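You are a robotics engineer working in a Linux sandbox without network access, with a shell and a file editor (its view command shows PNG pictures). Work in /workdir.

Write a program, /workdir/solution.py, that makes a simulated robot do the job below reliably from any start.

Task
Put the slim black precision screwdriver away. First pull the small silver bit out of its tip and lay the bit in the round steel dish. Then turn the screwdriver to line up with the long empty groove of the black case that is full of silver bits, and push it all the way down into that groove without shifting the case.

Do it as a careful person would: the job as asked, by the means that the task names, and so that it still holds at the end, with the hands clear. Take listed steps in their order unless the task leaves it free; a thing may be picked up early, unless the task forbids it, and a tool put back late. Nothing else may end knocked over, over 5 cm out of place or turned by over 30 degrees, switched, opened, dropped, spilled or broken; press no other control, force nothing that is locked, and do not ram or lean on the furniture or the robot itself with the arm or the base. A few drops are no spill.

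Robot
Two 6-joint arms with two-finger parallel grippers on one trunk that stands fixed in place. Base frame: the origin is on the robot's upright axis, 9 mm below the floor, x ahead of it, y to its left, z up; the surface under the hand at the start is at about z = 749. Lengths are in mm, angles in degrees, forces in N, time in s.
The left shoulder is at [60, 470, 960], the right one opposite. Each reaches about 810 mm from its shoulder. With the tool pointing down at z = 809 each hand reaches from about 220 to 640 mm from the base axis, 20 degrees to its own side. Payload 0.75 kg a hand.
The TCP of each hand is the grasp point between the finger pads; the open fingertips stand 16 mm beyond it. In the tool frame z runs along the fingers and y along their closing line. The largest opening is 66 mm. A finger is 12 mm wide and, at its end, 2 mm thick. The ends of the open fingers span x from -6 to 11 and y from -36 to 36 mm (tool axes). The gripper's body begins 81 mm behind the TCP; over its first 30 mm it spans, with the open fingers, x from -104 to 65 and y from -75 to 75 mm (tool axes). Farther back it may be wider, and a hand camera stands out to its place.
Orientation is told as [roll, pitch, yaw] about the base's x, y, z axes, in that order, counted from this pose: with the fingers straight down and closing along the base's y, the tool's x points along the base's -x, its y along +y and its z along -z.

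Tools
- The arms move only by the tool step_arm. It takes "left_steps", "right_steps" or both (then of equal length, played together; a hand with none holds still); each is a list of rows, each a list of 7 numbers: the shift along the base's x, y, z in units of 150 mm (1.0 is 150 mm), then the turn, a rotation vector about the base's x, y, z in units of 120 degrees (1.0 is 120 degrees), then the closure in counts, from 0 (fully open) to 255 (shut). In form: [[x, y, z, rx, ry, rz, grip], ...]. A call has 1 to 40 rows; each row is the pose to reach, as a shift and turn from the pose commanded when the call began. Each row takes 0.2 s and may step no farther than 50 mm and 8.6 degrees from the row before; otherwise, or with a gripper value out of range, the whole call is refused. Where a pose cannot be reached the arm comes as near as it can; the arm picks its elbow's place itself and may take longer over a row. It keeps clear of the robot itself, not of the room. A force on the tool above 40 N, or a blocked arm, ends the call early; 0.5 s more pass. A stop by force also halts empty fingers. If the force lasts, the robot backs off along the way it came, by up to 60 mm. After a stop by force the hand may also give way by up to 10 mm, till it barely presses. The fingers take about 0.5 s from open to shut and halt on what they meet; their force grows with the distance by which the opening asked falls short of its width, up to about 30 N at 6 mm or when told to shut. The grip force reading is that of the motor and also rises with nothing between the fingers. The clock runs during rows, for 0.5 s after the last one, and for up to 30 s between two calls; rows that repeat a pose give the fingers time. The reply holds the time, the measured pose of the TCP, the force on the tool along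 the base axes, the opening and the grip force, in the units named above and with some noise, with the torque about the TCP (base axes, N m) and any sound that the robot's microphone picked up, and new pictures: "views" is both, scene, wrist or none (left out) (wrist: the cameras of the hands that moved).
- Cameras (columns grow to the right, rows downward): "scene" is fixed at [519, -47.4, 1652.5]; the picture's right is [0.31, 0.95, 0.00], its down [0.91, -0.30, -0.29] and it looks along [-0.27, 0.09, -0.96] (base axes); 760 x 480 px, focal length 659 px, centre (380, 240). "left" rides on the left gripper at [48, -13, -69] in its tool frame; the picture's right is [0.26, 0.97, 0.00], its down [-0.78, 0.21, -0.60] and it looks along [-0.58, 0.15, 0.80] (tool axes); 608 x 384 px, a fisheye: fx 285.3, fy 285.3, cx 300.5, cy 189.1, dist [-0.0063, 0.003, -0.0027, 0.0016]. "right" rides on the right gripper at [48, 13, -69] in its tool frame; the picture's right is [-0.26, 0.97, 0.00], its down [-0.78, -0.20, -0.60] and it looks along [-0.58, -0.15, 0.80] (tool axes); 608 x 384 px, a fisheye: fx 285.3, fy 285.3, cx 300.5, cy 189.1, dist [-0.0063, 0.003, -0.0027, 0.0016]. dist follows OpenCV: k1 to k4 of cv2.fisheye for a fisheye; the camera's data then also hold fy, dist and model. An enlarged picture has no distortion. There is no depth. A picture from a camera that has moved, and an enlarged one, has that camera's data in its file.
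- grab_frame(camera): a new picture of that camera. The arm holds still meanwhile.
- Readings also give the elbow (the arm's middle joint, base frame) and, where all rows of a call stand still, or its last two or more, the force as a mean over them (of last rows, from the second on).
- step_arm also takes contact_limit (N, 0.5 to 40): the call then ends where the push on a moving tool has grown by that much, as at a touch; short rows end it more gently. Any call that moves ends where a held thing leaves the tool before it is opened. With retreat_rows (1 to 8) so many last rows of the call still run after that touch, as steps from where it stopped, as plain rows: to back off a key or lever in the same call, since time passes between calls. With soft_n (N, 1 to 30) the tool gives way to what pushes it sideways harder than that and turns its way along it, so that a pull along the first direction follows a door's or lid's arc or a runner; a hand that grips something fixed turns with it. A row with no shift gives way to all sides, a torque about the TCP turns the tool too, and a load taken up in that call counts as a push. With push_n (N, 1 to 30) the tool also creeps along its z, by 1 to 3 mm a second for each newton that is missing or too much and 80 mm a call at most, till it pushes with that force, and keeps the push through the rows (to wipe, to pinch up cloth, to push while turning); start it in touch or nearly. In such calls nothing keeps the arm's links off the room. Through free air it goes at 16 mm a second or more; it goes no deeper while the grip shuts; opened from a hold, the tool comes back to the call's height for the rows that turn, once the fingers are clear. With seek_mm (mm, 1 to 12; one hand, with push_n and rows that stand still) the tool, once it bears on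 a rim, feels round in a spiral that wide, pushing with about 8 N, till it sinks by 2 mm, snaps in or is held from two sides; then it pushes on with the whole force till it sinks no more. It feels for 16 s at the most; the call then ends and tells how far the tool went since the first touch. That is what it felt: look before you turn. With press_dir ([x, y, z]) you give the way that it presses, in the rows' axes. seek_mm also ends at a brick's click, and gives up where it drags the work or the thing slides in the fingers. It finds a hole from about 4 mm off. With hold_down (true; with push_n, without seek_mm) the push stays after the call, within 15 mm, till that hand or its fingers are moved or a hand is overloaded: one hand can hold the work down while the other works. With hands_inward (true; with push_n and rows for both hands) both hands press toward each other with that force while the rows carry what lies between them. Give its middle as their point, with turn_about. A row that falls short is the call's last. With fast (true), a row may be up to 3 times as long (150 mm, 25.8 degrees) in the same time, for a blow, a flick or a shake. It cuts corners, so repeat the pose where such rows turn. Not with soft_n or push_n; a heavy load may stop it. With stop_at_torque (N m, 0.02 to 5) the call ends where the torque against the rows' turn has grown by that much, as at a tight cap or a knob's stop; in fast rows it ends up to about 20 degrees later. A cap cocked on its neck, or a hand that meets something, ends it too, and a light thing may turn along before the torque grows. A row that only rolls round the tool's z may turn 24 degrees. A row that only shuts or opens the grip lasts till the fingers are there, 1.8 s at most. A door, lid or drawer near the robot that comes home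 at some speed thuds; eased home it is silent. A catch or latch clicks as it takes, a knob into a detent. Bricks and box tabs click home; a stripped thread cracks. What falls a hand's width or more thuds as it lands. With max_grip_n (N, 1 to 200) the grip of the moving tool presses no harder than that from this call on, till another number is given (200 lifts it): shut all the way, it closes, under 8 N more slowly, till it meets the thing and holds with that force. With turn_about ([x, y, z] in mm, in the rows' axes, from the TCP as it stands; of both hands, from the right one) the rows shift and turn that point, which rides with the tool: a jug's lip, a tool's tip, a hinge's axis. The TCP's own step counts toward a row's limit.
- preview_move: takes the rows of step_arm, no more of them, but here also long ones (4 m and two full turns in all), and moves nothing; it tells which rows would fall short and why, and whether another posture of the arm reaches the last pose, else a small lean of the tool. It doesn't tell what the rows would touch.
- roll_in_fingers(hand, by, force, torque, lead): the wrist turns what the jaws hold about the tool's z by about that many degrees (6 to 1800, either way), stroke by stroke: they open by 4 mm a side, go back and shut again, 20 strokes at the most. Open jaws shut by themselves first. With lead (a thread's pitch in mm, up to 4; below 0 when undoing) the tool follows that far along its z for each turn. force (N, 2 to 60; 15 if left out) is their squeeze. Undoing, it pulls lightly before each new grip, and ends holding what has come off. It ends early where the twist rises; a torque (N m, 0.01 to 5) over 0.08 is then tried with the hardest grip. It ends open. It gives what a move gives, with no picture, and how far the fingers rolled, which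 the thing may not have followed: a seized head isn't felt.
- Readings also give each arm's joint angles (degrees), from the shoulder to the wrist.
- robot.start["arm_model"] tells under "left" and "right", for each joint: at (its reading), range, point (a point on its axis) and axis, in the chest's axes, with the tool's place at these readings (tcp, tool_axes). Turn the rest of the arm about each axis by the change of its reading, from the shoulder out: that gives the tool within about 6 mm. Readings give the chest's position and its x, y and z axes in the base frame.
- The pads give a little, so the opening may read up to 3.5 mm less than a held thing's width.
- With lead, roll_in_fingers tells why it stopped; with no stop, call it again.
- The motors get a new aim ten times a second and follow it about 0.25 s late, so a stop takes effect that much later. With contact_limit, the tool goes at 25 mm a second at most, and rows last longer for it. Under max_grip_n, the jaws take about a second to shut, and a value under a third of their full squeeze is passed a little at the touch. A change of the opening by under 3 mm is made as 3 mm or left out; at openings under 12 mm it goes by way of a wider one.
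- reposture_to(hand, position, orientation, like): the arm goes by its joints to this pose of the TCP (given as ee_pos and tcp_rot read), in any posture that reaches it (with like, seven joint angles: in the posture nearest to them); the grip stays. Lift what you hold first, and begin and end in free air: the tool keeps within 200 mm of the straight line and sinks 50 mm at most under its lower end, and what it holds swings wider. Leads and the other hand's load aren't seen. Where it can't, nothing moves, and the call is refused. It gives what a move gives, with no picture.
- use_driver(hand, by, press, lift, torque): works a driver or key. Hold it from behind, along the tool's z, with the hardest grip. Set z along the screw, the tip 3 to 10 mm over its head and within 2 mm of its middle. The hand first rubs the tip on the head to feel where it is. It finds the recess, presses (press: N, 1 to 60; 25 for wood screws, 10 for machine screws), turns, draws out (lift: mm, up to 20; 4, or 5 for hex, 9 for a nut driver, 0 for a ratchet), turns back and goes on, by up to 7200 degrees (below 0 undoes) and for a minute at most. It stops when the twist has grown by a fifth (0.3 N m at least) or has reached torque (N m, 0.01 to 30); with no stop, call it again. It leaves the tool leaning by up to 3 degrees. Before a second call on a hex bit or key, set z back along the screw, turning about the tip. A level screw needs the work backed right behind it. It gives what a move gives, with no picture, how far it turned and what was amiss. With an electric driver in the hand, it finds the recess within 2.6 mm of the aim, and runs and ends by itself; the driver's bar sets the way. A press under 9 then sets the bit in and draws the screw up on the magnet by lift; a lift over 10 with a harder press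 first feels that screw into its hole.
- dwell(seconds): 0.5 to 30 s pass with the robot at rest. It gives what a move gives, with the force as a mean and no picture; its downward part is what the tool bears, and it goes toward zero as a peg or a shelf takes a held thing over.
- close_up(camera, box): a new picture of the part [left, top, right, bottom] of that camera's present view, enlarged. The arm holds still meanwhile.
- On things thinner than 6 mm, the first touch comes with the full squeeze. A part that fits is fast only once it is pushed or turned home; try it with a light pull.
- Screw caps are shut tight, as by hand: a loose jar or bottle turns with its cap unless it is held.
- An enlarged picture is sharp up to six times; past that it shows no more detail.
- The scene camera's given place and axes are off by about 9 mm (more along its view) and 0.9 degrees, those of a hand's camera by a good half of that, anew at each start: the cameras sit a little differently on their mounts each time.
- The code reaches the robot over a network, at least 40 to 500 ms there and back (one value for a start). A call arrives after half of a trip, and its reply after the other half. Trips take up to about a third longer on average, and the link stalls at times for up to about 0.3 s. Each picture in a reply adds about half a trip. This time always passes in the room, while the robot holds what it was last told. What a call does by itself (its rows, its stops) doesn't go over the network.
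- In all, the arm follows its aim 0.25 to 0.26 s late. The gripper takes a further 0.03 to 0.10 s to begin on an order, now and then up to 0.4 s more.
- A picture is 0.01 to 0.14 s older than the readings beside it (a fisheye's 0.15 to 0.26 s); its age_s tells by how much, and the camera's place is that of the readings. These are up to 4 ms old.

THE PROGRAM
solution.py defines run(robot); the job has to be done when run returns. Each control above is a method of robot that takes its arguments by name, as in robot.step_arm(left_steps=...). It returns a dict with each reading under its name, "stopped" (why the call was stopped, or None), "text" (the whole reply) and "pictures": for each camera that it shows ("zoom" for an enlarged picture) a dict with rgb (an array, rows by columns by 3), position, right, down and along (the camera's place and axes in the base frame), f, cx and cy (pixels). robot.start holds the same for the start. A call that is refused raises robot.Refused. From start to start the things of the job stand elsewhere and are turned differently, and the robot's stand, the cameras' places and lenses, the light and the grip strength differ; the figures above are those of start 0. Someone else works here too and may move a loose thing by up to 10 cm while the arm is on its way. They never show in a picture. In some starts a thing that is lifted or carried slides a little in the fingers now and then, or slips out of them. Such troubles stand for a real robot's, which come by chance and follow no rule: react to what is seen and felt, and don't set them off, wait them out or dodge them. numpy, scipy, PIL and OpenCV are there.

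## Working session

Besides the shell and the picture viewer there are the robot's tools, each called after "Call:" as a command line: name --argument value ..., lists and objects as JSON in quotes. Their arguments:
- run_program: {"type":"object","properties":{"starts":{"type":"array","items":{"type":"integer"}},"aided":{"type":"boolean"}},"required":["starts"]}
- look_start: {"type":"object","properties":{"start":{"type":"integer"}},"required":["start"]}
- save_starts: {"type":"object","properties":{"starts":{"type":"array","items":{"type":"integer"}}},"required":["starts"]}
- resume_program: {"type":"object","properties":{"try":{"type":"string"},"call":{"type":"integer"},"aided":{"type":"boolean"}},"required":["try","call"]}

Start 0 reads:
time_s: 0.0
left_ee_pos: [347.0, 72.6, 1007.1]
left_tcp_rot: [0.7, 0.3, 0.1]
left_wrist_force: [-0.2, 0.4, -0.8]
left_wrist_torque: [-0.09, -0.02, 0.02]
left_finger_gap: 66.1
left_grip_force: 0.0
left_joint angles: [54.2, 27.9, 0.0, 60.3, -0.1, 92.6, 54.2]
left_elbow: [173.2, 313.1, 1196.8]
right_ee_pos: [359.9, -213.4, 1048.3]
right_tcp_rot: [-0.4, 0.4, 0.0]
right_wrist_force: [0.2, 0.3, 0.7]
right_wrist_torque: [0.01, 0.05, -0.01]
right_finger_gap: 66.1
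right_grip_force: 0.1
right_joint angles: [40.6, 7.2, 0.0, 83.1, 0.0, 90.3, 40.5]
right_elbow: [134.0, -406.8, 1250.0]
chest position: [0.1, -0.2, 960.1]
chest axes: [[1.0, 0.0, 0.0], [0.0, 1.0, 0.0], [0.0, 0.0, 1.0]]
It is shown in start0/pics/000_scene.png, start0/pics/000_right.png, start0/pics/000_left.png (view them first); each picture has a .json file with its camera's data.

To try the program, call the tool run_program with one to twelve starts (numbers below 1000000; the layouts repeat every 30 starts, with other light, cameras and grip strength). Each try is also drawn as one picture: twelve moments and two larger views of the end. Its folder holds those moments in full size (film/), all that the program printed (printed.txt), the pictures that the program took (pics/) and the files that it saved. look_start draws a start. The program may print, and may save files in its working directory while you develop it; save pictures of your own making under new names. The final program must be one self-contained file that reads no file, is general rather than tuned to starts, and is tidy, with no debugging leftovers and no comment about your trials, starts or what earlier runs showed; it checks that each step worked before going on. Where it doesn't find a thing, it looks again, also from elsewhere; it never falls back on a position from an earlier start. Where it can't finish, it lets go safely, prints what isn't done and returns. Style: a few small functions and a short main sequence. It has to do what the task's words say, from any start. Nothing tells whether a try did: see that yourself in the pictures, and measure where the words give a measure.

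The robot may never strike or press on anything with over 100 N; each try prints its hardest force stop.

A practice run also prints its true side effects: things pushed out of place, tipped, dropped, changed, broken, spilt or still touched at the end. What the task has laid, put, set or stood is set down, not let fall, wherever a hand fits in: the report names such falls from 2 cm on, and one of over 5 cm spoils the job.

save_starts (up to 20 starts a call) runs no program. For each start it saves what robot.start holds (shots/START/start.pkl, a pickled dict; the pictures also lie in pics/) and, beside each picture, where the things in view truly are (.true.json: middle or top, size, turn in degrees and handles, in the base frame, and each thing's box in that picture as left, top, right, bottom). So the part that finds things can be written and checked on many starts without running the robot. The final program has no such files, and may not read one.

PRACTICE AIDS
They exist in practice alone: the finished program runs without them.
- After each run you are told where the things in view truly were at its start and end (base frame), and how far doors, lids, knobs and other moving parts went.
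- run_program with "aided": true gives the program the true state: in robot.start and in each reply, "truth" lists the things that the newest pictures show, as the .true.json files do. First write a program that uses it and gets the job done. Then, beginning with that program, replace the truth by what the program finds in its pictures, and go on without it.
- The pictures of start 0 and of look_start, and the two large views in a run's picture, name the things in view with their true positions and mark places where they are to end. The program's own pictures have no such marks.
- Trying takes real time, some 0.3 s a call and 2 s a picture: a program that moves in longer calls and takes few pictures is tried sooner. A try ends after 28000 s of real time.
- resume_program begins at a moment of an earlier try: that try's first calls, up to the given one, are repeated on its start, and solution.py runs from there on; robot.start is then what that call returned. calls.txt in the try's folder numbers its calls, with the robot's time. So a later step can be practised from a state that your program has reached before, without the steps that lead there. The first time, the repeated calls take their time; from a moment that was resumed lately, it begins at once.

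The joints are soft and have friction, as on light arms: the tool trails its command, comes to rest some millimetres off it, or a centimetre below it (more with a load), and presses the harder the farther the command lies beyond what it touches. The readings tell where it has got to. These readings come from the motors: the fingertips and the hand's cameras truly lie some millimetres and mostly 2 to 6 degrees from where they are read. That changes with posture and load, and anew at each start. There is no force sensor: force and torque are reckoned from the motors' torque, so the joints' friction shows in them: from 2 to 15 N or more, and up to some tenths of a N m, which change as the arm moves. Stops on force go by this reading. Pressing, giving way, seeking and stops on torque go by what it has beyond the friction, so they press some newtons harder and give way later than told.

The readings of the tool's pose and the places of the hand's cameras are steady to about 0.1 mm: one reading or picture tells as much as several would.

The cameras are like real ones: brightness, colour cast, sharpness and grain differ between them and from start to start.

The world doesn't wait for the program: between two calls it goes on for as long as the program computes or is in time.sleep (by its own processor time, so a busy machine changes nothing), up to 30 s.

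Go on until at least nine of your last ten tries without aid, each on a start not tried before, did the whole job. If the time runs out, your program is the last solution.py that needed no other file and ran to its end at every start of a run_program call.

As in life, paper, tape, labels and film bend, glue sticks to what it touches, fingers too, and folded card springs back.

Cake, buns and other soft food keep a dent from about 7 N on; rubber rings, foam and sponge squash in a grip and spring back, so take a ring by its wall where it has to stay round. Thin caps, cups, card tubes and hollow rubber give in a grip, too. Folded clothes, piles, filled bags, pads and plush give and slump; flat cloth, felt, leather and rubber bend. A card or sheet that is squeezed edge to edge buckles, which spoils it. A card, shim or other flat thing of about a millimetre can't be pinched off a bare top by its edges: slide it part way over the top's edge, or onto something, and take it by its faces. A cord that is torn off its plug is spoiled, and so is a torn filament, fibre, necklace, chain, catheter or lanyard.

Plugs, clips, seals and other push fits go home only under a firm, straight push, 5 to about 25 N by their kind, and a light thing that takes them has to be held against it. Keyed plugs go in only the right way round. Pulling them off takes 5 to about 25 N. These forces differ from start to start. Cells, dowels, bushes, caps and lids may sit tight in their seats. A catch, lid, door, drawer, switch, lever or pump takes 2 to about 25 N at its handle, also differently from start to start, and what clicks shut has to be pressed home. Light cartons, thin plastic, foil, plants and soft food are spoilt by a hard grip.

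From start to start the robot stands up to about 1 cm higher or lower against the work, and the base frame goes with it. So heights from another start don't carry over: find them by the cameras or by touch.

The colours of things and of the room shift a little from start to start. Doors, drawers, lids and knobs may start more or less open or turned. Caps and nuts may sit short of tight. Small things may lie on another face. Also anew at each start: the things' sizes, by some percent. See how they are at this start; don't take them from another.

```bash
cd /workdir; ls -laR . | head -50; cat start0/pics/*.json; nproc; free -g; python3 -c "import cv2, scipy, numpy; print(cv2.__version__, scipy.__version__, numpy.__version__)"; pip list 2>/dev/null
```

```text
.:
total 16
drwxr-xr-x  4 agent agent 4096 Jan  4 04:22 .
drwxr-xr-x 22 root  root  4096 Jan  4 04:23 ..
drwxr-xr-x  2 agent agent 4096 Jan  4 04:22 pics
drwxr-xr-x  3 agent agent 4096 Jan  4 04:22 start0

./pics:
total 8
drwxr-xr-x 2 agent agent 4096 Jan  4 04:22 .
drwxr-xr-x 4 agent agent 4096 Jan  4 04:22 ..

./start0:
total 12
drwxr-xr-x 3 agent agent 4096 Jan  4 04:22 .
drwxr-xr-x 4 agent agent 4096 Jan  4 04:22 ..
drwxr-xr-x 2 agent agent 4096 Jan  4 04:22 pics

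./start0/pics:
total 1164
drwxr-xr-x 2 agent agent   4096 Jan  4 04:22 .
drwxr-xr-x 3 agent agent   4096 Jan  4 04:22 ..
-rw-r--r-- 1 agent agent    270 Jan  1  1970 000_left.json
-rw-r--r-- 1 agent agent 352359 Jan  1  1970 000_left.png
-rw-r--r-- 1 agent agent    275 Jan  1  1970 000_right.json
-rw-r--r-- 1 agent agent 294603 Jan  1  1970 000_right.png
-rw-r--r-- 1 agent agent    194 Jan  1  1970 000_scene.json
-rw-r--r-- 1 agent agent 519590 Jan  1  1970 000_scene.png
{"position": [299.6, 59.8, 1076.9], "right": [-0.2565, 0.9665, 0.0112], "down": [0.779, 0.1999, 0.5944], "along": [0.5722, 0.1611, -0.8041], "f": 285.3, "cx": 300.5, "cy": 189.1, "fy": 285.3, "dist": [-0.0063, 0.003, -0.0027, 0.0016], "model": "fisheye", "age_s": 0.222}{"position": [311.8, -200.2, 1117.7], "right": [0.2558, 0.9666, -0.0111], "down": [0.7803, -0.1998, 0.5926], "along": [0.5706, -0.1603, -0.8054], "f": 285.3, "cx": 300.5, "cy": 189.1, "fy": 285.3, "dist": [-0.0063, 0.003, -0.0027, 0.0016], "model": "fisheye", "age_s": 0.255}{"position": [519.0, -47.4, 1652.5], "right": [0.3086, 0.9512, 0.0], "down": [0.9108, -0.2955, -0.2884], "along": [-0.2743, 0.089, -0.9575], "f": 659.4, "cx": 380.0, "cy": 240.0, "age_s": 0.117}2
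               total        used        free      shared  buff/cache   available
Mem:               3           0           3           0           0           3
Swap:              0           0           0
4.12.0 1.16.1 2.3.5
```

View /workdir/start0/pics/000_scene.png

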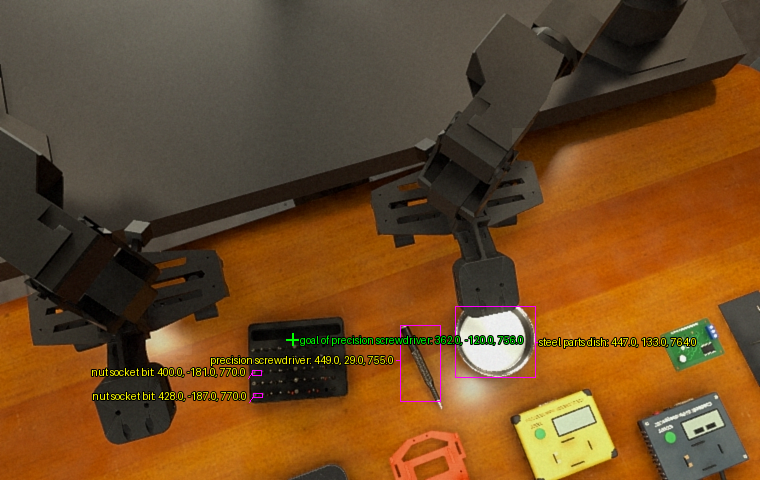

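View /workdir/start0/pics/000_right.png

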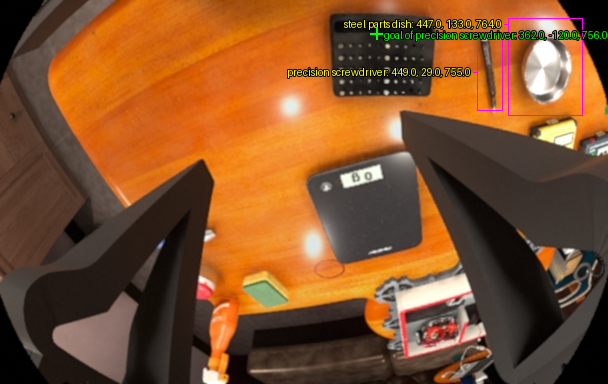

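View /workdir/start0/pics/000_left.png

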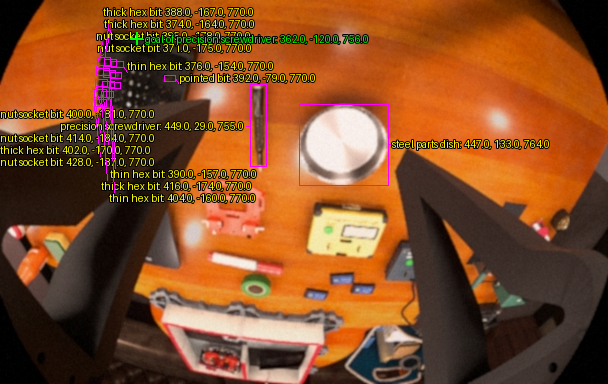

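Call:
save_starts --starts '[0,1,2,3,4,5,6,7,8,9,10,11,12,13,14,15,16,17,18,19]'

```text
shots/0: start.pkl, pics/000_scene.true.json, pics/000_right.true.json, pics/000_left.true.json
shots/1: start.pkl, pics/000_scene.true.json, pics/000_right.true.json, pics/000_left.true.json
shots/2: start.pkl, pics/000_scene.true.json, pics/000_right.true.json, pics/000_left.true.json
shots/3: start.pkl, pics/000_scene.true.json, pics/000_right.true.json, pics/000_left.true.json
shots/4: start.pkl, pics/000_scene.true.json, pics/000_right.true.json, pics/000_left.true.json
shots/5: start.pkl, pics/000_scene.true.json, pics/000_right.true.json, pics/000_left.true.json
shots/6: start.pkl, pics/000_scene.true.json, pics/000_right.true.json, pics/000_left.true.json
shots/7: start.pkl, pics/000_scene.true.json, pics/000_right.true.json, pics/000_left.true.json
shots/8: start.pkl, pics/000_scene.true.json, pics/000_right.true.json, pics/000_left.true.json
shots/9: start.pkl, pics/000_scene.true.json, pics/000_right.true.json, pics/000_left.true.json
shots/10: start.pkl, pics/000_scene.true.json, pics/000_right.true.json, pics/000_left.true.json
shots/11: start.pkl, pics/000_scene.true.json, pics/000_right.true.json, pics/000_left.true.json
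shots/12: start.pkl, pics/000_scene.true.json, pics/000_right.true.json, pics/000_left.true.json
shots/13: start.pkl, pics/000_scene.true.json, pics/000_right.true.json, pics/000_left.true.json
shots/14: start.pkl, pics/000_scene.true.json, pics/000_right.true.json, pics/000_left.true.json
shots/15: start.pkl, pics/000_scene.true.json, pics/000_right.true.json, pics/000_left.true.json
shots/16: start.pkl, pics/000_scene.true.json, pics/000_right.true.json, pics/000_left.true.json
shots/17: start.pkl, pics/000_scene.true.json, pics/000_right.true.json, pics/000_left.true.json
shots/18: start.pkl, pics/000_scene.true.json, pics/000_right.true.json, pics/000_left.true.json
shots/19: start.pkl, pics/000_scene.true.json, pics/000_right.true.json, pics/000_left.true.json
```

```bash
cd /workdir; ls shots shots/0 shots/0/*; cat shots/0/pics/*scene*.true.json
```

```text
shots/0/start.pkl

shots:
0
1
10
11
12
13
14
15
16
17
18
19
2
3
4
5
6
7
8
9

shots/0:
pics
start.pkl

shots/0/pics:
000_left.json
000_left.png
000_left.true.json
000_right.json
000_right.png
000_right.true.json
000_scene.json
000_scene.png
000_scene.true.json
{"time_s": 0.0, "things": [{"name": "precision screwdriver", "centre": [449.0, 29.0, 755.0], "size": [13.0, 13.0, 108.0], "yaw": 7.0, "tilt": 91, "foot_top_z": [748.0, 763.0], "box": [400, 325, 440, 401]}, {"name": "steel parts dish", "centre": [447.0, 133.0, 764.0], "size": [106.0, 103.0, 30.0], "yaw": 165.0, "tilt": 0, "foot_top_z": [749.0, 779.0], "box": [455, 306, 535, 377]}, {"name": "bit case groove", "top": [362.0, -120.0, 756.0], "size": [16.0, 120.0], "yaw": 168.0}, {"name": "nut socket bit", "centre": [371.0, -175.0, 770.0], "size": [4.0, 4.0, 28.0], "yaw": 168.0, "tilt": 15, "foot_top_z": [756.0, 784.0]}, {"name": "nut socket bit", "centre": [385.0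, -178.0, 770.0], "size": [4.0, 4.0, 28.0], "yaw": 168.0, "tilt": 16, "foot_top_z": [756.0, 784.0]}, {"name": "nut socket bit", "centre": [400.0, -181.0, 770.0], "size": [4.0, 4.0, 28.0], "yaw": 168.0, "tilt": 16, "foot_top_z": [756.0, 784.0], "box": [252, 370, 261, 375]}, {"name": "nut socket bit", "centre": [414.0, -184.0, 770.0], "size": [4.0, 4.0, 28.0], "yaw": 168.0, "tilt": 16, "foot_top_z": [756.0, 784.0]}, {"name": "thick hex bit", "centre": [374.0, -164.0, 770.0], "size": [4.0, 4.0, 28.0], "yaw": 168.0, "tilt": 15, "foot_top_z": [756.0, 784.0]}, {"name": "thick hex bit", "centre": [388.0, -167.0, 770.0], "size": [4.0, 4.0, 28.0], "yaw": 168.0, "tilt": 15, "foot_top_z": [756.0, 784.0]}, {"name": "thick hex bit", "centre": [402.0, -170.0, 770.0], "size": [4.0, 4.0, 28.0], "yaw": 168.0, "tilt": 14, "foot_top_z": [756.0, 784.0]}, {"name": "nut socket bit", "centre": [428.0, -187.0, 770.0], "size": [4.0, 4.0, 28.0], "yaw": 168.0, "tilt": 16, "foot_top_z": [756.0, 784.0], "box": [253, 393, 262, 397]}, {"name": "pointed bit", "centre": [392.0, -79.0, 770.0], "size": [4.0, 4.0, 28.0], "yaw": 168.0, "tilt": 15, "foot_top_z": [756.0, 784.0]}, {"name": "thin hex bit", "centre": [376.0, -154.0, 770.0], "size": [4.0, 4.0, 28.0], "yaw": 168.0, "tilt": 14, "foot_top_z": [756.0, 784.0]}, {"name": "thin hex bit", "centre": [390.0, -157.0, 770.0], "size": [4.0, 4.0, 28.0], "yaw": 168.0, "tilt": 14, "foot_top_z": [756.0, 784.0]}, {"name": "thick hex bit", "centre": [416.0, -174.0, 770.0], "size": [4.0, 4.0, 28.0], "yaw": 168.0, "tilt": 14, "foot_top_z": [756.0, 784.0]}, {"name": "thin hex bit", "centre": [404.0, -160.0, 770.0], "size": [4.0, 4.0, 28.0], "yaw": 168.0, "tilt": 14, "foot_top_z": [756.0, 784.0]}]}
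```

Call:
save_starts --starts '[20,21,22,23,24,25,26,27,28,29,30,31,32,33,34,35,36,37,38,39]'

```text
shots/20: start.pkl, pics/000_scene.true.json, pics/000_right.true.json, pics/000_left.true.json
shots/21: start.pkl, pics/000_scene.true.json, pics/000_right.true.json, pics/000_left.true.json
shots/22: start.pkl, pics/000_scene.true.json, pics/000_right.true.json, pics/000_left.true.json
shots/23: start.pkl, pics/000_scene.true.json, pics/000_right.true.json, pics/000_left.true.json
shots/24: start.pkl, pics/000_scene.true.json, pics/000_right.true.json, pics/000_left.true.json
shots/25: start.pkl, pics/000_scene.true.json, pics/000_right.true.json, pics/000_left.true.json
shots/26: start.pkl, pics/000_scene.true.json, pics/000_right.true.json, pics/000_left.true.json
shots/27: start.pkl, pics/000_scene.true.json, pics/000_right.true.json, pics/000_left.true.json
shots/28: start.pkl, pics/000_scene.true.json, pics/000_right.true.json, pics/000_left.true.json
shots/29: start.pkl, pics/000_scene.true.json, pics/000_right.true.json, pics/000_left.true.json
shots/30: start.pkl, pics/000_scene.true.json, pics/000_right.true.json, pics/000_left.true.json
shots/31: start.pkl, pics/000_scene.true.json, pics/000_right.true.json, pics/000_left.true.json
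shots/32: start.pkl, pics/000_scene.true.json, pics/000_right.true.json, pics/000_left.true.json
shots/33: start.pkl, pics/000_scene.true.json, pics/000_right.true.json, pics/000_left.true.json
shots/34: start.pkl, pics/000_scene.true.json, pics/000_right.true.json, pics/000_left.true.json
shots/35: start.pkl, pics/000_scene.true.json, pics/000_right.true.json, pics/000_left.true.json
shots/36: start.pkl, pics/000_scene.true.json, pics/000_right.true.json, pics/000_left.true.json
shots/37: start.pkl, pics/000_scene.true.json, pics/000_right.true.json, pics/000_left.true.json
shots/38: start.pkl, pics/000_scene.true.json, pics/000_right.true.json, pics/000_left.true.json
shots/39: start.pkl, pics/000_scene.true.json, pics/000_right.true.json, pics/000_left.true.json
```

```bash
cd /workdir; cat > summ.py <<'E'
import json,pickle,glob,numpy as np
for s in range(40):
    d=pickle.load(open(f'shots/{s}/start.pkl','rb'))
    T={}
    for c in ['scene','left','right']:
        for t in json.load(open(f'shots/{s}/pics/000_{c}.true.json'))['things']:
            if 'hex bit' in t['name'] or 'socket' in t['name'] or 'pointed' in t['name']: continue
            T.setdefault(t['name'],t)
    print(s, np.round(d['left_ee_pos']), np.round(d['right_ee_pos']), d['pictures']['scene']['position'])
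    for k,t in T.items(): print('    ',k,t.get('centre',t.get('top')),t['size'],t['yaw'],t.get('tilt'),t.get('foot_top_z'))
d=pickle.load(open(f'shots/0/start.pkl','rb'))
for k,v in d.items():
    if k!='pictures': print(k,v)
print({k:(v if k!='rgb' else v.shape) for k,v in d['pictures']['left'].items()})
E
python3 summ.py
```

```text
0 [ 347.   73. 1007.] [ 360. -213. 1048.] [ 519.   -47.4 1652.5]
     precision screwdriver [449.0, 29.0, 755.0] [13.0, 13.0, 108.0] 7.0 91 [748.0, 763.0]
     steel parts dish [447.0, 133.0, 764.0] [106.0, 103.0, 30.0] 165.0 0 [749.0, 779.0]
     bit case groove [362.0, -120.0, 756.0] [16.0, 120.0] 168.0 None None
1 [ 333.  120. 1018.] [ 368. -200. 1040.] [  43.8  -17.5 1585.8]
     precision screwdriver [478.0, 7.0, 744.0] [13.0, 13.0, 108.0] 3.0 91 [736.0, 751.0]
     steel parts dish [342.0, 250.0, 752.0] [105.0, 103.0, 30.0] 93.0 0 [737.0, 767.0]
     bit case groove [380.0, -135.0, 744.0] [16.0, 120.0] 163.0 None None
     flat-tip bit [394.0, -160.0, 758.0] [4.0, 4.0, 28.0] 163.0 14 [744.0, 773.0]
2 [ 313.  166. 1063.] [ 336. -113.  988.] [ 336.1  216.3 1712.1]
     precision screwdriver [467.0, 92.0, 748.0] [13.0, 13.0, 108.0] 10.0 91 [741.0, 756.0]
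     steel parts dish [420.0, 387.0, 757.0] [107.0, 104.0, 30.0] 12.0 0 [742.0, 772.0]
     bit case groove [386.0, -60.0, 749.0] [16.0, 120.0] 170.0 None None
     bit case [421.0, -67.0, 752.0] [106.0, 130.0, 20.0] 170.0 0 [742.0, 762.0]Traceback (most recent call last):
  File "/workdir/summ.py", line 10, in <module>
    for k,t in T.items(): print('    ',k,t.get('centre',t.get('top')),t['size'],t['yaw'],t.get('tilt'),t.get('foot_top_z'))
                                                                      ~^^^^^^^^
KeyError: 'size'
```

```bash
cd /workdir; cat > summ.py <<'E'
import json,pickle,glob,numpy as np
for s in range(40):
    d=pickle.load(open(f'shots/{s}/start.pkl','rb'))
    T={}
    for c in ['scene','left','right']:
        for t in json.load(open(f'shots/{s}/pics/000_{c}.true.json'))['things']:
            if t['name'].endswith(' bit') and t.get('tilt',0)<30: continue
            T.setdefault(t['name'],t)
    print(s, np.round(d['left_ee_pos']), np.round(d['right_ee_pos']), d['pictures']['scene']['position'])
    for k,t in T.items(): 
        if 'size' in t: print('    ',k,t.get('centre',t.get('top')),t['size'],t['yaw'],t.get('tilt'),t.get('foot_top_z'))
        else: print('    ',t)
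d=pickle.load(open(f'shots/0/start.pkl','rb'))
for k,v in d.items():
    if k!='pictures': print(k,v)
print({k:(v if k!='rgb' else v.shape) for k,v in d['pictures']['left'].items()})
E
python3 summ.py
```

```text
0 [ 347.   73. 1007.] [ 360. -213. 1048.] [ 519.   -47.4 1652.5]
     precision screwdriver [449.0, 29.0, 755.0] [13.0, 13.0, 108.0] 7.0 91 [748.0, 763.0]
     steel parts dish [447.0, 133.0, 764.0] [106.0, 103.0, 30.0] 165.0 0 [749.0, 779.0]
     bit case groove [362.0, -120.0, 756.0] [16.0, 120.0] 168.0 None None
1 [ 333.  120. 1018.] [ 368. -200. 1040.] [  43.8  -17.5 1585.8]
     precision screwdriver [478.0, 7.0, 744.0] [13.0, 13.0, 108.0] 3.0 91 [736.0, 751.0]
     steel parts dish [342.0, 250.0, 752.0] [105.0, 103.0, 30.0] 93.0 0 [737.0, 767.0]
     bit case groove [380.0, -135.0, 744.0] [16.0, 120.0] 163.0 None None
2 [ 313.  166. 1063.] [ 336. -113.  988.] [ 336.1  216.3 1712.1]
     precision screwdriver [467.0, 92.0, 748.0] [13.0, 13.0, 108.0] 10.0 91 [741.0, 756.0]
     steel parts dish [420.0, 387.0, 757.0] [107.0, 104.0, 30.0] 12.0 0 [742.0, 772.0]
     bit case groove [386.0, -60.0, 749.0] [16.0, 120.0] 170.0 None None
     bit case [421.0, -67.0, 752.0] [106.0, 130.0, 20.0] 170.0 0 [742.0, 762.0]
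     {'name': 'kitchen scale tare button', 'centre': [595.0, -178.0, 761.0], 'handles': [[595.0, -178.0, 763.0]], 'moves': 'slides', 'axis': [0.0, 0.0, -1.0], 'now': -0.0, 'shut_open': [0.0, 2.0], 'box': [289, 85, 298, 94]}
     {'name': 'checker test button', 'centre': [594.0, 214.0, 770.0], 'handles': [[594.0, 214.0, 772.0]], 'moves': 'slides', 'axis': [0.0, 0.0, -1.0], 'now': -0.0, 'shut_open': [0.0, 2.0], 'box': [237, 278, 245, 286]}
3 [ 331.  127. 1015.] [ 312. -167. 1047.] [  90.4  -48.8 1574.5]
     precision screwdriver [503.0, 31.0, 736.0] [13.0, 13.0, 108.0] 8.0 91 [729.0, 744.0]
     steel parts dish [357.0, 233.0, 745.0] [104.0, 102.0, 29.0] -21.0 0 [730.0, 759.0]
     bit case groove [416.0, -119.0, 737.0] [16.0, 120.0] 168.0 None None
4 [ 350.   52. 1032.] [ 430. -346.  969.] [ 390.5   82.7 1721.7]
     precision screwdriver [459.0, -21.0, 753.0] [13.0, 13.0, 108.0] 2.0 91 [746.0, 760.0]
     steel parts dish [404.0, 241.0, 761.0] [106.0, 104.0, 28.0] 173.0 0 [746.0, 775.0]
     bit case groove [358.0, -162.0, 753.0] [16.0, 120.0] 162.0 None None
     {'name': 'kitchen scale tare button', 'centre': [548.0, -307.0, 766.0], 'handles': [[548.0, -307.0, 767.0]], 'moves': 'slides', 'axis': [0.0, 0.0, -1.0], 'now': -0.0, 'shut_open': [0.0, 2.0], 'box': [181, 152, 191, 161]}
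5 [ 280.   74. 1054.] [ 374. -251.  971.] [  97.1 -196.7 1600.6]
     precision screwdriver [465.0, -5.0, 742.0] [13.0, 13.0, 108.0] 0.0 91 [735.0, 749.0]
     steel parts dish [430.0, 117.0, 750.0] [105.0, 103.0, 29.0] -116.0 0 [736.0, 765.0]
     bit case groove [360.0, -142.0, 743.0] [16.0, 120.0] 160.0 None None
     bit case [393.0, -154.0, 746.0] [106.0, 130.0, 20.0] 160.0 0 [736.0, 755.0]
     {'name': 'kitchen scale tare button', 'centre': [546.0, -293.0, 755.0], 'handles': [[546.0, -293.0, 756.0]], 'moves': 'slides', 'axis': [0.0, 0.0, -1.0], 'now': -0.0, 'shut_open': [0.0, 2.0]}
     kitchen scale [637.0, -245.0, 745.0] [170.0, 220.0, 18.0] -95.0 0 [736.0, 754.0]
     spare chassis [601.0, -51.0, 744.0] [105.0, 103.0, 17.0] -5.0 0 [736.0, 753.0]
6 [339. 101. 987.] [ 400. -238.  976.] [ 529.7 -134.8 1614. ]
     precision screwdriver [489.0, 48.0, 743.0] [13.0, 13.0, 108.0] 0.0 91 [736.0, 750.0]
     steel parts dish [389.0, 215.0, 751.0] [104.0, 102.0, 29.0] -116.0 0 [737.0, 766.0]
     bit case groove [384.0, -89.0, 744.0] [16.0, 120.0] 160.0 None None
7 [ 336.  111. 1020.] [ 323. -145. 1051.] [ 512.5  150.  1692.6]
     precision screwdriver [464.0, 27.0, 753.0] [13.0, 13.0, 108.0] 2.0 91 [746.0, 760.0]
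     steel parts dish [454.0, 287.0, 762.0] [107.0, 104.0, 29.0] 119.0 0 [747.0, 776.0]
     bit case groove [364.0, -114.0, 754.0] [16.0, 120.0] 162.0 None None
8 [351.  42. 993.] [ 432. -357.  992.] [  11.7 -164.3 1622.5]
     precision screwdriver [455.0, -10.0, 747.0] [13.0, 13.0, 108.0] -2.0 91 [740.0, 754.0]
     steel parts dish [373.0, 168.0, 755.0] [107.0, 104.0, 30.0] -87.0 0 [740.0, 770.0]
     bit case groove [345.0, -143.0, 747.0] [16.0, 120.0] 158.0 None None
     {'name': 'kitchen scale tare button', 'centre': [527.0, -300.0, 760.0], 'handles': [[527.0, -300.0, 761.0]], 'moves': 'slides', 'axis': [0.0, 0.0, -1.0], 'now': -0.0, 'shut_open': [0.0, 2.0], 'box': [506, 166, 518, 177]}
9 [346.  74. 962.] [ 417. -212.  986.] [ 607.   -31.6 1638.5]
     precision screwdriver [471.0, 29.0, 737.0] [13.0, 13.0, 108.0] 1.0 91 [730.0, 744.0]
     steel parts dish [467.0, 279.0, 746.0] [103.0, 100.0, 29.0] -95.0 0 [731.0, 760.0]
     bit case groove [369.0, -110.0, 738.0] [16.0, 120.0] 161.0 None None
10 [ 348.   68. 1032.] [ 350. -298. 1044.] [ 112.7  -70.5 1632.7]
     precision screwdriver [483.0, -18.0, 746.0] [13.0, 13.0, 108.0] 2.0 91 [739.0, 753.0]
     steel parts dish [383.0, 155.0, 755.0] [105.0, 103.0, 30.0] -125.0 0 [740.0, 769.0]
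     bit case groove [381.0, -158.0, 747.0] [16.0, 120.0] 162.0 None None
11 [338. 106. 978.] [ 409. -238.  961.] [ 379.2  136.8 1665. ]
     precision screwdriver [442.0, 27.0, 751.0] [13.0, 13.0, 108.0] 2.0 91 [744.0, 758.0]
     steel parts dish [381.0, 211.0, 759.0] [105.0, 103.0, 28.0] 103.0 0 [745.0, 773.0]
     bit case groove [341.0, -113.0, 752.0] [16.0, 120.0] 162.0 None None
12 [ 344.   83. 1034.] [ 368. -199. 1016.] [ 496.5   85.5 1638.4]
     precision screwdriver [495.0, 3.0, 754.0] [13.0, 13.0, 108.0] 1.0 91 [747.0, 761.0]
     steel parts dish [386.0, 207.0, 762.0] [103.0, 100.0, 28.0] 128.0 0 [748.0, 776.0]
     bit case groove [391.0, -136.0, 755.0] [16.0, 120.0] 161.0 None None
13 [ 347.   72. 1032.] [ 368. -199. 1024.] [ 547.2   63.1 1629.3]
     precision screwdriver [505.0, -9.0, 755.0] [13.0, 13.0, 108.0] 0.0 91 [748.0, 762.0]
     steel parts dish [477.0, 118.0, 764.0] [103.0, 100.0, 29.0] 153.0 0 [749.0, 778.0]
     bit case groove [397.0, -145.0, 756.0] [16.0, 120.0] 159.0 None None
14 [398. 128. 973.] [ 366. -202. 1050.] [ 364.4  172.3 1667.9]
     precision screwdriver [531.0, 39.0, 739.0] [13.0, 13.0, 108.0] 1.0 91 [732.0, 747.0]
     steel parts dish [400.0, 321.0, 748.0] [107.0, 104.0, 29.0] -99.0 0 [733.0, 762.0]
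     bit case groove [428.0, -99.0, 740.0] [16.0, 120.0] 161.0 None None
15 [343.  89. 998.] [ 391. -328. 1027.] [ 690.1  -18.4 1675.2]
     precision screwdriver [532.0, -24.0, 748.0] [13.0, 13.0, 108.0] 1.0 91 [741.0, 755.0]
     steel parts dish [516.0, 227.0, 756.0] [108.0, 106.0, 28.0] -12.0 0 [741.0, 770.0]
     bit case groove [429.0, -163.0, 748.0] [16.0, 120.0] 161.0 None None
16 [ 360.  213. 1049.] [ 391. -148.  969.] [  39.8  197.  1636.8]
     precision screwdriver [440.0, 112.0, 743.0] [13.0, 13.0, 108.0] 7.0 91 [736.0, 750.0]
     steel parts dish [354.0, 344.0, 751.0] [103.0, 101.0, 28.0] 117.0 0 [737.0, 765.0]
     bit case groove [351.0, -37.0, 744.0] [16.0, 120.0] 167.0 None None
17 [381. 173. 972.] [343. -90. 990.] [ 582.2   95.5 1632.3]
     precision screwdriver [486.0, 99.0, 754.0] [13.0, 13.0, 108.0] 8.0 91 [747.0, 761.0]
     steel parts dish [425.0, 291.0, 762.0] [103.0, 100.0, 28.0] 20.0 0 [748.0, 776.0]
     bit case groove [401.0, -52.0, 755.0] [16.0, 120.0] 168.0 None None
18 [373. 190. 971.] [282. -64. 923.] [ 614.    55.  1653.2]
     precision screwdriver [503.0, 147.0, 737.0] [13.0, 13.0, 108.0] 12.0 91 [730.0, 744.0]
     steel parts dish [494.0, 367.0, 746.0] [109.0, 106.0, 30.0] 43.0 0 [731.0, 761.0]
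     bit case groove [426.0, -8.0, 738.0] [16.0, 120.0] 171.0 None None
19 [430. 291. 985.] [ 338. -104.  998.] [ 149.6 -143.5 1553.1]
     precision screwdriver [457.0, 135.0, 741.0] [13.0, 13.0, 108.0] 12.0 91 [734.0, 748.0]
     steel parts dish [269.0, 215.0, 749.0] [104.0, 102.0, 28.0] -89.0 0 [734.0, 763.0]
     bit case groove [381.0, -21.0, 741.0] [16.0, 120.0] 171.0 None None
20 [ 282.   70. 1049.] [ 390. -254. 1028.] [ 540.5 -204.  1623.2]
     precision screwdriver [493.0, -34.0, 745.0] [13.0, 13.0, 108.0] 0.0 91 [738.0, 752.0]
     steel parts dish [463.0, 153.0, 754.0] [109.0, 106.0, 29.0] 115.0 0 [739.0, 768.0]
     bit case groove [387.0, -171.0, 746.0] [16.0, 120.0] 160.0 None None
     bit case [420.0, -183.0, 749.0] [106.0, 130.0, 20.0] 160.0 0 [739.0, 759.0]
     {'name': 'kitchen scale tare button', 'centre': [572.0, -323.0, 758.0], 'handles': [[572.0, -323.0, 760.0]], 'moves': 'slides', 'axis': [0.0, 0.0, -1.0], 'now': -0.0, 'shut_open': [0.0, 2.0]}
21 [ 340.   99. 1023.] [ 387. -218.  981.] [ 270.   -28.8 1645.8]
     precision screwdriver [472.0, 8.0, 754.0] [13.0, 13.0, 108.0] 1.0 91 [747.0, 761.0]
     steel parts dish [363.0, 187.0, 762.0] [102.0, 100.0, 28.0] 144.0 0 [748.0, 776.0]
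     bit case groove [368.0, -130.0, 755.0] [16.0, 120.0] 161.0 None None
22 [ 342.   89. 1003.] [ 388. -155.  980.] [ 113.5 -131.8 1612.3]
     precision screwdriver [445.0, 47.0, 753.0] [13.0, 13.0, 108.0] 0.0 91 [746.0, 760.0]
     steel parts dish [267.0, 247.0, 761.0] [108.0, 105.0, 30.0] -57.0 0 [746.0, 776.0]
     bit case groove [339.0, -90.0, 753.0] [16.0, 120.0] 160.0 None None
23 [ 378.  180. 1004.] [ 279.  -79. 1054.] [ 524.4  189.6 1671.3]
     precision screwdriver [460.0, 119.0, 741.0] [13.0, 13.0, 108.0] 10.0 91 [734.0, 748.0]
     steel parts dish [461.0, 325.0, 749.0] [108.0, 105.0, 28.0] 162.0 0 [735.0, 763.0]
     bit case groove [379.0, -34.0, 742.0] [16.0, 120.0] 170.0 None None
     {'name': 'checker test button', 'centre': [588.0, 241.0, 762.0], 'handles': [[588.0, 241.0, 764.0]], 'moves': 'slides', 'axis': [0.0, 0.0, -1.0], 'now': -0.0, 'shut_open': [0.0, 2.0], 'box': [391, 417, 399, 426]}
24 [ 266.  115. 1066.] [ 321. -149. 1041.] [ 386.4   53.3 1658.6]
     precision screwdriver [442.0, 73.0, 750.0] [13.0, 13.0, 108.0] 6.0 91 [743.0, 758.0]
     steel parts dish [296.0, 285.0, 759.0] [108.0, 105.0, 29.0] 133.0 0 [744.0, 773.0]
     bit case groove [349.0, -74.0, 751.0] [16.0, 120.0] 166.0 None None
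     bit case [384.0, -83.0, 754.0] [106.0, 130.0, 20.0] 166.0 0 [744.0, 764.0]
     {'name': 'kitchen scale tare button', 'centre': [549.0, -206.0, 763.0], 'handles': [[549.0, -206.0, 765.0]], 'moves': 'slides', 'axis': [0.0, 0.0, -1.0], 'now': -0.0, 'shut_open': [0.0, 2.0]}
     kitchen scale [635.0, -150.0, 753.0] [170.0, 220.0, 18.0] -89.0 0 [744.0, 762.0]
     {'name': 'checker test button', 'centre': [578.0, 184.0, 772.0], 'handles': [[578.0, 184.0, 774.0]], 'moves': 'slides', 'axis': [0.0, 0.0, -1.0], 'now': -0.0, 'shut_open': [0.0, 2.0], 'box': [504, 448, 515, 459]}
     spare chassis [582.0, 39.0, 753.0] [105.0, 103.0, 17.0] 1.0 0 [744.0, 761.0]
25 [ 350.   59. 1027.] [ 386. -326. 1013.] [ 550.6   14.5 1670.2]
     precision screwdriver [504.0, -41.0, 754.0] [13.0, 13.0, 108.0] 0.0 91 [747.0, 762.0]
     steel parts dish [372.0, 215.0, 763.0] [103.0, 100.0, 29.0] -76.0 0 [748.0, 777.0]
     bit case groove [397.0, -177.0, 755.0] [16.0, 120.0] 159.0 None None
26 [326. 139. 995.] [ 376. -181.  961.] [ 515.8  210.5 2044.5]
     precision screwdriver [478.0, 96.0, 749.0] [13.0, 13.0, 108.0] 11.0 91 [742.0, 757.0]
     steel parts dish [393.0, 336.0, 757.0] [109.0, 106.0, 28.0] 156.0 0 [743.0, 771.0]
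     bit case groove [400.0, -58.0, 750.0] [16.0, 120.0] 171.0 None None
27 [ 282.   71. 1064.] [ 374. -249. 1006.] [ 152.5  -14.9 1706.8]
     precision screwdriver [539.0, 15.0, 750.0] [13.0, 13.0, 108.0] 1.0 91 [743.0, 757.0]
     steel parts dish [531.0, 288.0, 759.0] [110.0, 107.0, 29.0] -127.0 0 [744.0, 773.0]
     bit case groove [437.0, -124.0, 751.0] [16.0, 120.0] 162.0 None None
     bit case [471.0, -136.0, 754.0] [106.0, 130.0, 20.0] 162.0 0 [744.0, 764.0]
     {'name': 'kitchen scale tare button', 'centre': [627.0, -270.0, 763.0], 'handles': [[627.0, -270.0, 765.0]], 'moves': 'slides', 'axis': [0.0, 0.0, -1.0], 'now': -0.0, 'shut_open': [0.0, 2.0], 'box': [541, 104, 553, 115]}
     kitchen scale [716.0, -220.0, 753.0] [170.0, 220.0, 18.0] -93.0 0 [744.0, 762.0]
28 [382. 170. 982.] [ 330. -129. 1006.] [ 531.6   91.1 1663.3]
     precision screwdriver [526.0, 90.0, 740.0] [13.0, 13.0, 108.0] 6.0 91 [733.0, 747.0]
     steel parts dish [382.0, 365.0, 748.0] [106.0, 104.0, 28.0] -175.0 0 [734.0, 762.0]
     bit case groove [436.0, -58.0, 741.0] [16.0, 120.0] 166.0 None None
29 [ 282.   70. 1061.] [ 358. -216. 1021.] [ 383.7   49.7 1673.1]
     precision screwdriver [457.0, 27.0, 749.0] [13.0, 13.0, 108.0] 1.0 91 [742.0, 757.0]
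     steel parts dish [442.0, 161.0, 758.0] [107.0, 104.0, 29.0] -22.0 0 [743.0, 773.0]
     bit case groove [355.0, -112.0, 750.0] [16.0, 120.0] 162.0 None None
     bit case [389.0, -124.0, 753.0] [106.0, 130.0, 20.0] 162.0 0 [743.0, 763.0]
     {'name': 'kitchen scale tare button', 'centre': [546.0, -258.0, 762.0], 'handles': [[546.0, -258.0, 764.0]], 'moves': 'slides', 'axis': [0.0, 0.0, -1.0], 'now': -0.0, 'shut_open': [0.0, 2.0], 'box': [190, 206, 201, 217]}
     kitchen scale [635.0, -208.0, 752.0] [170.0, 220.0, 18.0] -93.0 0 [743.0, 761.0]
     spare chassis [594.0, -16.0, 752.0] [105.0, 103.0, 17.0] -3.0 0 [743.0, 760.0]
     {'name': 'checker test button', 'centre': [601.0, 129.0, 771.0], 'handles': [[601.0, 129.0, 772.0]], 'moves': 'slides', 'axis': [0.0, 0.0, -1.0], 'now': -0.0, 'shut_open': [0.0, 2.0], 'box': [306, 403, 315, 412]}
30 [343.  90. 984.] [ 377. -181. 1001.] [ 558.7 -103.  1622.3]
     precision screwdriver [449.0, 29.0, 755.0] [13.0, 13.0, 108.0] 7.0 91 [748.0, 763.0]
     steel parts dish [446.0, 133.0, 764.0] [106.0, 103.0, 30.0] 165.0 0 [749.0, 779.0]
     bit case groove [362.0, -120.0, 756.0] [16.0, 120.0] 168.0 None None
31 [347.  73. 978.] [ 382. -280.  980.] [ 534.9   45.4 1648.1]
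     precision screwdriver [478.0, 7.0, 744.0] [13.0, 13.0, 108.0] 3.0 91 [736.0, 751.0]
     steel parts dish [342.0, 250.0, 752.0] [105.0, 103.0, 30.0] 93.0 0 [737.0, 767.0]
     bit case groove [380.0, -135.0, 744.0] [16.0, 120.0] 163.0 None None
32 [ 328.  135. 1022.] [ 388. -154.  970.] [ 355.    47.9 1718.8]
     precision screwdriver [467.0, 92.0, 748.0] [13.0, 13.0, 108.0] 10.0 91 [741.0, 756.0]
     steel parts dish [420.0, 387.0, 757.0] [107.0, 104.0, 30.0] 12.0 0 [742.0, 772.0]
     bit case groove [386.0, -60.0, 749.0] [16.0, 120.0] 170.0 None None
33 [ 334.  118. 1046.] [ 350. -228. 1024.] [ 487.2 -154.7 1615.1]
     precision screwdriver [503.0, 31.0, 736.0] [13.0, 13.0, 108.0] 8.0 91 [729.0, 744.0]
     steel parts dish [356.0, 233.0, 745.0] [104.0, 102.0, 29.0] -21.0 0 [730.0, 759.0]
     bit case groove [417.0, -119.0, 737.0] [16.0, 120.0] 168.0 None None
     bit case [452.0, -126.0, 740.0] [106.0, 130.0, 20.0] 168.0 0 [730.0, 750.0]
     {'name': 'kitchen scale tare button', 'centre': [622.0, -243.0, 749.0], 'handles': [[622.0, -243.0, 751.0]], 'moves': 'slides', 'axis': [0.0, 0.0, -1.0], 'now': -0.0, 'shut_open': [0.0, 2.0]}
     {'name': 'checker test button', 'centre': [634.0, 148.0, 758.0], 'handles': [[634.0, 148.0, 760.0]], 'moves': 'slides', 'axis': [0.0, 0.0, -1.0], 'now': -0.0, 'shut_open': [0.0, 2.0], 'box': [630, 342, 642, 353]}
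     battery checker [647.0, 179.0, 746.0] [90.0, 110.0, 31.0] 3.0 0 [730.0, 761.0]
34 [ 352.   44. 1013.] [ 398. -263. 1005.] [  47.5 -128.  1636.4]
     precision screwdriver [459.0, -21.0, 753.0] [13.0, 13.0, 108.0] 2.0 91 [746.0, 760.0]
     steel parts dish [404.0, 241.0, 761.0] [106.0, 104.0, 28.0] 173.0 0 [746.0, 775.0]
     bit case groove [358.0, -161.0, 753.0] [16.0, 120.0] 162.0 None None
35 [ 342.   91. 1032.] [ 373. -273.  960.] [ 277.2 -125.5 1656.6]
     precision screwdriver [465.0, -5.0, 742.0] [13.0, 13.0, 108.0] 0.0 91 [735.0, 749.0]
     steel parts dish [430.0, 117.0, 750.0] [105.0, 103.0, 29.0] -116.0 0 [736.0, 765.0]
     bit case groove [360.0, -142.0, 743.0] [16.0, 120.0] 160.0 None None
36 [ 339.  105. 1030.] [ 325. -142. 1023.] [ 509.5  219.7 1971.9]
     precision screwdriver [489.0, 48.0, 743.0] [13.0, 13.0, 108.0] 0.0 91 [736.0, 750.0]
     steel parts dish [389.0, 215.0, 751.0] [104.0, 102.0, 29.0] -116.0 0 [737.0, 766.0]
     bit case groove [384.0, -89.0, 744.0] [16.0, 120.0] 160.0 None None
     bit case [417.0, -101.0, 746.0] [106.0, 130.0, 20.0] 160.0 0 [737.0, 756.0]
     {'name': 'kitchen scale tare button', 'centre': [570.0, -239.0, 756.0], 'handles': [[570.0, -239.0, 757.0]], 'moves': 'slides', 'axis': [0.0, 0.0, -1.0], 'now': -0.0, 'shut_open': [0.0, 2.0], 'box': [186, 225, 195, 234]}
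     {'name': 'checker test button', 'centre': [635.0, 146.0, 764.0], 'handles': [[635.0, 146.0, 766.0]], 'moves': 'slides', 'axis': [0.0, 0.0, -1.0], 'now': -0.0, 'shut_open': [0.0, 2.0], 'box': [291, 407, 299, 415]}
     spare chassis [625.0, 2.0, 745.0] [105.0, 103.0, 17.0] -5.0 0 [737.0, 754.0]
     battery checker [651.0, 175.0, 752.0] [90.0, 110.0, 31.0] -5.0 0 [737.0, 768.0]
37 [334. 119. 982.] [ 452. -290.  970.] [ 476.    96.9 1743.3]
     precision screwdriver [464.0, 27.0, 753.0] [13.0, 13.0, 108.0] 2.0 91 [746.0, 760.0]
     steel parts dish [454.0, 287.0, 762.0] [107.0, 104.0, 29.0] 119.0 0 [747.0, 776.0]
     bit case groove [364.0, -114.0, 754.0] [16.0, 120.0] 162.0 None None
     {'name': 'kitchen scale tare button', 'centre': [556.0, -258.0, 766.0], 'handles': [[556.0, -258.0, 768.0]], 'moves': 'slides', 'axis': [0.0, 0.0, -1.0], 'now': -0.0, 'shut_open': [0.0, 2.0], 'box': [164, 334, 175, 345]}
38 [ 342.   93. 1022.] [ 346. -235. 1049.] [ 129.3 -129.5 1603.7]
     precision screwdriver [455.0, -10.0, 747.0] [13.0, 13.0, 108.0] -2.0 91 [740.0, 754.0]
     steel parts dish [373.0, 168.0, 755.0] [107.0, 104.0, 30.0] -87.0 0 [740.0, 770.0]
     bit case groove [345.0, -143.0, 747.0] [16.0, 120.0] 158.0 None None
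39 [402. 111. 960.] [ 344. -237. 1034.] [ 492.9    3.  1688.2]
     precision screwdriver [471.0, 29.0, 737.0] [13.0, 13.0, 108.0] 1.0 91 [730.0, 744.0]
     steel parts dish [467.0, 279.0, 746.0] [103.0, 100.0, 29.0] -95.0 0 [731.0, 760.0]
     bit case groove [369.0, -110.0, 738.0] [16.0, 120.0] 161.0 None None
     {'name': 'checker test button', 'centre': [616.0, 130.0, 759.0], 'handles': [[616.0, 130.0, 760.0]], 'moves': 'slides', 'axis': [0.0, 0.0, -1.0], 'now': -0.0, 'shut_open': [0.0, 2.0], 'box': [499, 438, 510, 448]}
stopped None
text time_s: 0.0
left_ee_pos: [347.0, 72.6, 1007.1]
left_tcp_rot: [0.7, 0.3, 0.1]
left_wrist_force: [-0.2, 0.4, -0.8]
left_wrist_torque: [-0.09, -0.02, 0.02]
left_finger_gap: 66.1
left_grip_force: 0.0
left_joint angles: [54.2, 27.9, 0.0, 60.3, -0.1, 92.6, 54.2]
left_elbow: [173.2, 313.1, 1196.8]
right_ee_pos: [359.9, -213.4, 1048.3]
right_tcp_rot: [-0.4, 0.4, 0.0]
right_wrist_force: [0.2, 0.3, 0.7]
right_wrist_torque: [0.01, 0.05, -0.01]
right_finger_gap: 66.1
right_grip_force: 0.1
right_joint angles: [40.6, 7.2, 0.0, 83.1, 0.0, 90.3, 40.5]
right_elbow: [134.0, -406.8, 1250.0]
chest position: [0.1, -0.2, 960.1]
chest axes: [[1.0, 0.0, 0.0], [0.0, 1.0, 0.0], [0.0, 0.0, 1.0]]
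time_s 0.0
left_ee_pos [347.0, 72.6, 1007.1]
left_tcp_rot [0.7, 0.3, 0.1]
left_wrist_force [-0.2, 0.4, -0.8]
left_wrist_torque [-0.09, -0.02, 0.02]
left_finger_gap 66.1
left_grip_force 0.0
left_joint angles [54.2, 27.9, 0.0, 60.3, -0.1, 92.6, 54.2]
left_elbow [173.2, 313.1, 1196.8]
right_ee_pos [359.9, -213.4, 1048.3]
right_tcp_rot [-0.4, 0.4, 0.0]
right_wrist_force [0.2, 0.3, 0.7]
right_wrist_torque [0.01, 0.05, -0.01]
right_finger_gap 66.1
right_grip_force 0.1
right_joint angles [40.6, 7.2, 0.0, 83.1, 0.0, 90.3, 40.5]
right_elbow [134.0, -406.8, 1250.0]
chest position [0.1, -0.2, 960.1]
chest axes [[1.0, 0.0, 0.0], [0.0, 1.0, 0.0], [0.0, 0.0, 1.0]]
arm_model {'left': {'at': [54.21, 27.9, 0.01, 60.27, -0.09, 92.58, 54.21], 'range': [[-175.0, 175.0], [-104.0, 70.0], [0.0, 0.0], [2.0, 178.0], [-175.0, 175.0], [-105.0, 126.0], [-175.0, 175.0]], 'point': [[60.0, 470.0, -48.0], [60.0, 470.0, 0.0], [60.0, 470.0, 0.0], [172.9, 313.4, 237.3], [289.8, 151.3, 243.6], [348.3, 70.2, 246.8], [347.6, 71.4, 142.1]], 'axis': [[0.0, 0.0, -1.0], [0.8111, 0.5849, 0.0], [0.0, 0.0, 0.0], [0.8111, 0.5849, 0.0], [-0.5846, 0.8107, -0.0319], [0.8111, 0.5849, 0.0016], [0.0064, -0.0115, 0.9999]], 'slides': [False, False, False, False, False, False, False], 'tcp': [347.1, 72.5, 47.1], 'tool_axes': [[-1.0, -0.0009, 0.0056], [-0.0009, 0.9999, 0.0115], [-0.0056, 0.0115, -0.9999]]}, 'right': {'at': [40.57, 7.22, 0.0, 83.15, -0.03, 90.28, 40.5], 'range': [[-175.0, 175.0], [-104.0, 70.0], [0.0, 0.0], [2.0, 178.0], [-175.0, 175.0], [-105.0, 126.0], [-175.0, 175.0]], 'point': [[60.0, -470.0, -48.1], [60.0, -470.0, 0.0], [60.0, -470.0, 0.0], [133.5, -407.0, 290.1], [285.5, -277.0, 288.8], [361.4, -212.0, 288.2], [360.6, -212.8, 183.4]], 'axis': [[0.0, 0.0, 1.0], [-0.6503, 0.7597, 0.0], [0.0, 0.0, 0.0], [-0.6503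, 0.7597, 0.0], [0.7597, 0.6503, -0.0065], [-0.6503, 0.7597, -0.0006], [-0.0082, -0.0079, -0.9999]], 'slides': [False, False, False, False, False, False, False], 'tcp': [359.9, -213.5, 88.4], 'tool_axes': [[-1.0, -0.0003, 0.0074], [-0.0004, 1.0, -0.0078], [-0.0074, -0.0079, -0.9999]]}}
{'position': array([ 299.6,   59.8, 1076.9]), 'right': array([-0.2565,  0.9665,  0.0112]), 'down': array([0.779 , 0.1999, 0.5944]), 'along': array([ 0.5722,  0.1611, -0.8041]), 'f': 285.3, 'cx': 300.5, 'cy': 189.1, 'fy': 285.3, 'dist': array([-0.0063,  0.003 , -0.0027,  0.0016]), 'model': 'fisheye', 'age_s': 0.222, 'rgb': (384, 608, 3)}
```

```bash
cd /workdir; mkdir -p v; cat > mont.py <<'E'
import sys,cv2,numpy as np
def mont(files,cols,out,scale=1.0,labels=None):
    ims=[cv2.imread(f) if isinstance(f,str) else f for f in files]
    h=max(i.shape[0] for i in ims); w=max(i.shape[1] for i in ims)
    rows=(len(ims)+cols-1)//cols
    M=np.zeros((rows*h,cols*w,3),np.uint8)
    for k,i in enumerate(ims):
        i=i.copy()
        lab=labels[k] if labels else (files[k][-28:] if isinstance(files[k],str) else str(k))
        cv2.putText(i,lab,(4,18),0,0.55,(0,255,0),1)
        M[k//cols*h:k//cols*h+i.shape[0],k%cols*w:k%cols*w+i.shape[1]]=i
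    if scale!=1: M=cv2.resize(M,None,fx=scale,fy=scale,interpolation=cv2.INTER_AREA)
    cv2.imwrite(out,M)
if __name__=='__main__':
    mont(sys.argv[4:],int(sys.argv[2]),sys.argv[1],float(sys.argv[3]))
E
python3 mont.py v/a.png 3 0.8 $(for i in 1 2 3 4 5 6 7 8 9 10 11 12; do echo shots/$i/pics/000_scene.png; done)
python3 mont.py v/b.png 3 0.8 $(for i in 13 14 15 16 17 18 19 20 22 23 26 36; do echo shots/$i/pics/000_scene.png; done)
```

```text
(no output)
```

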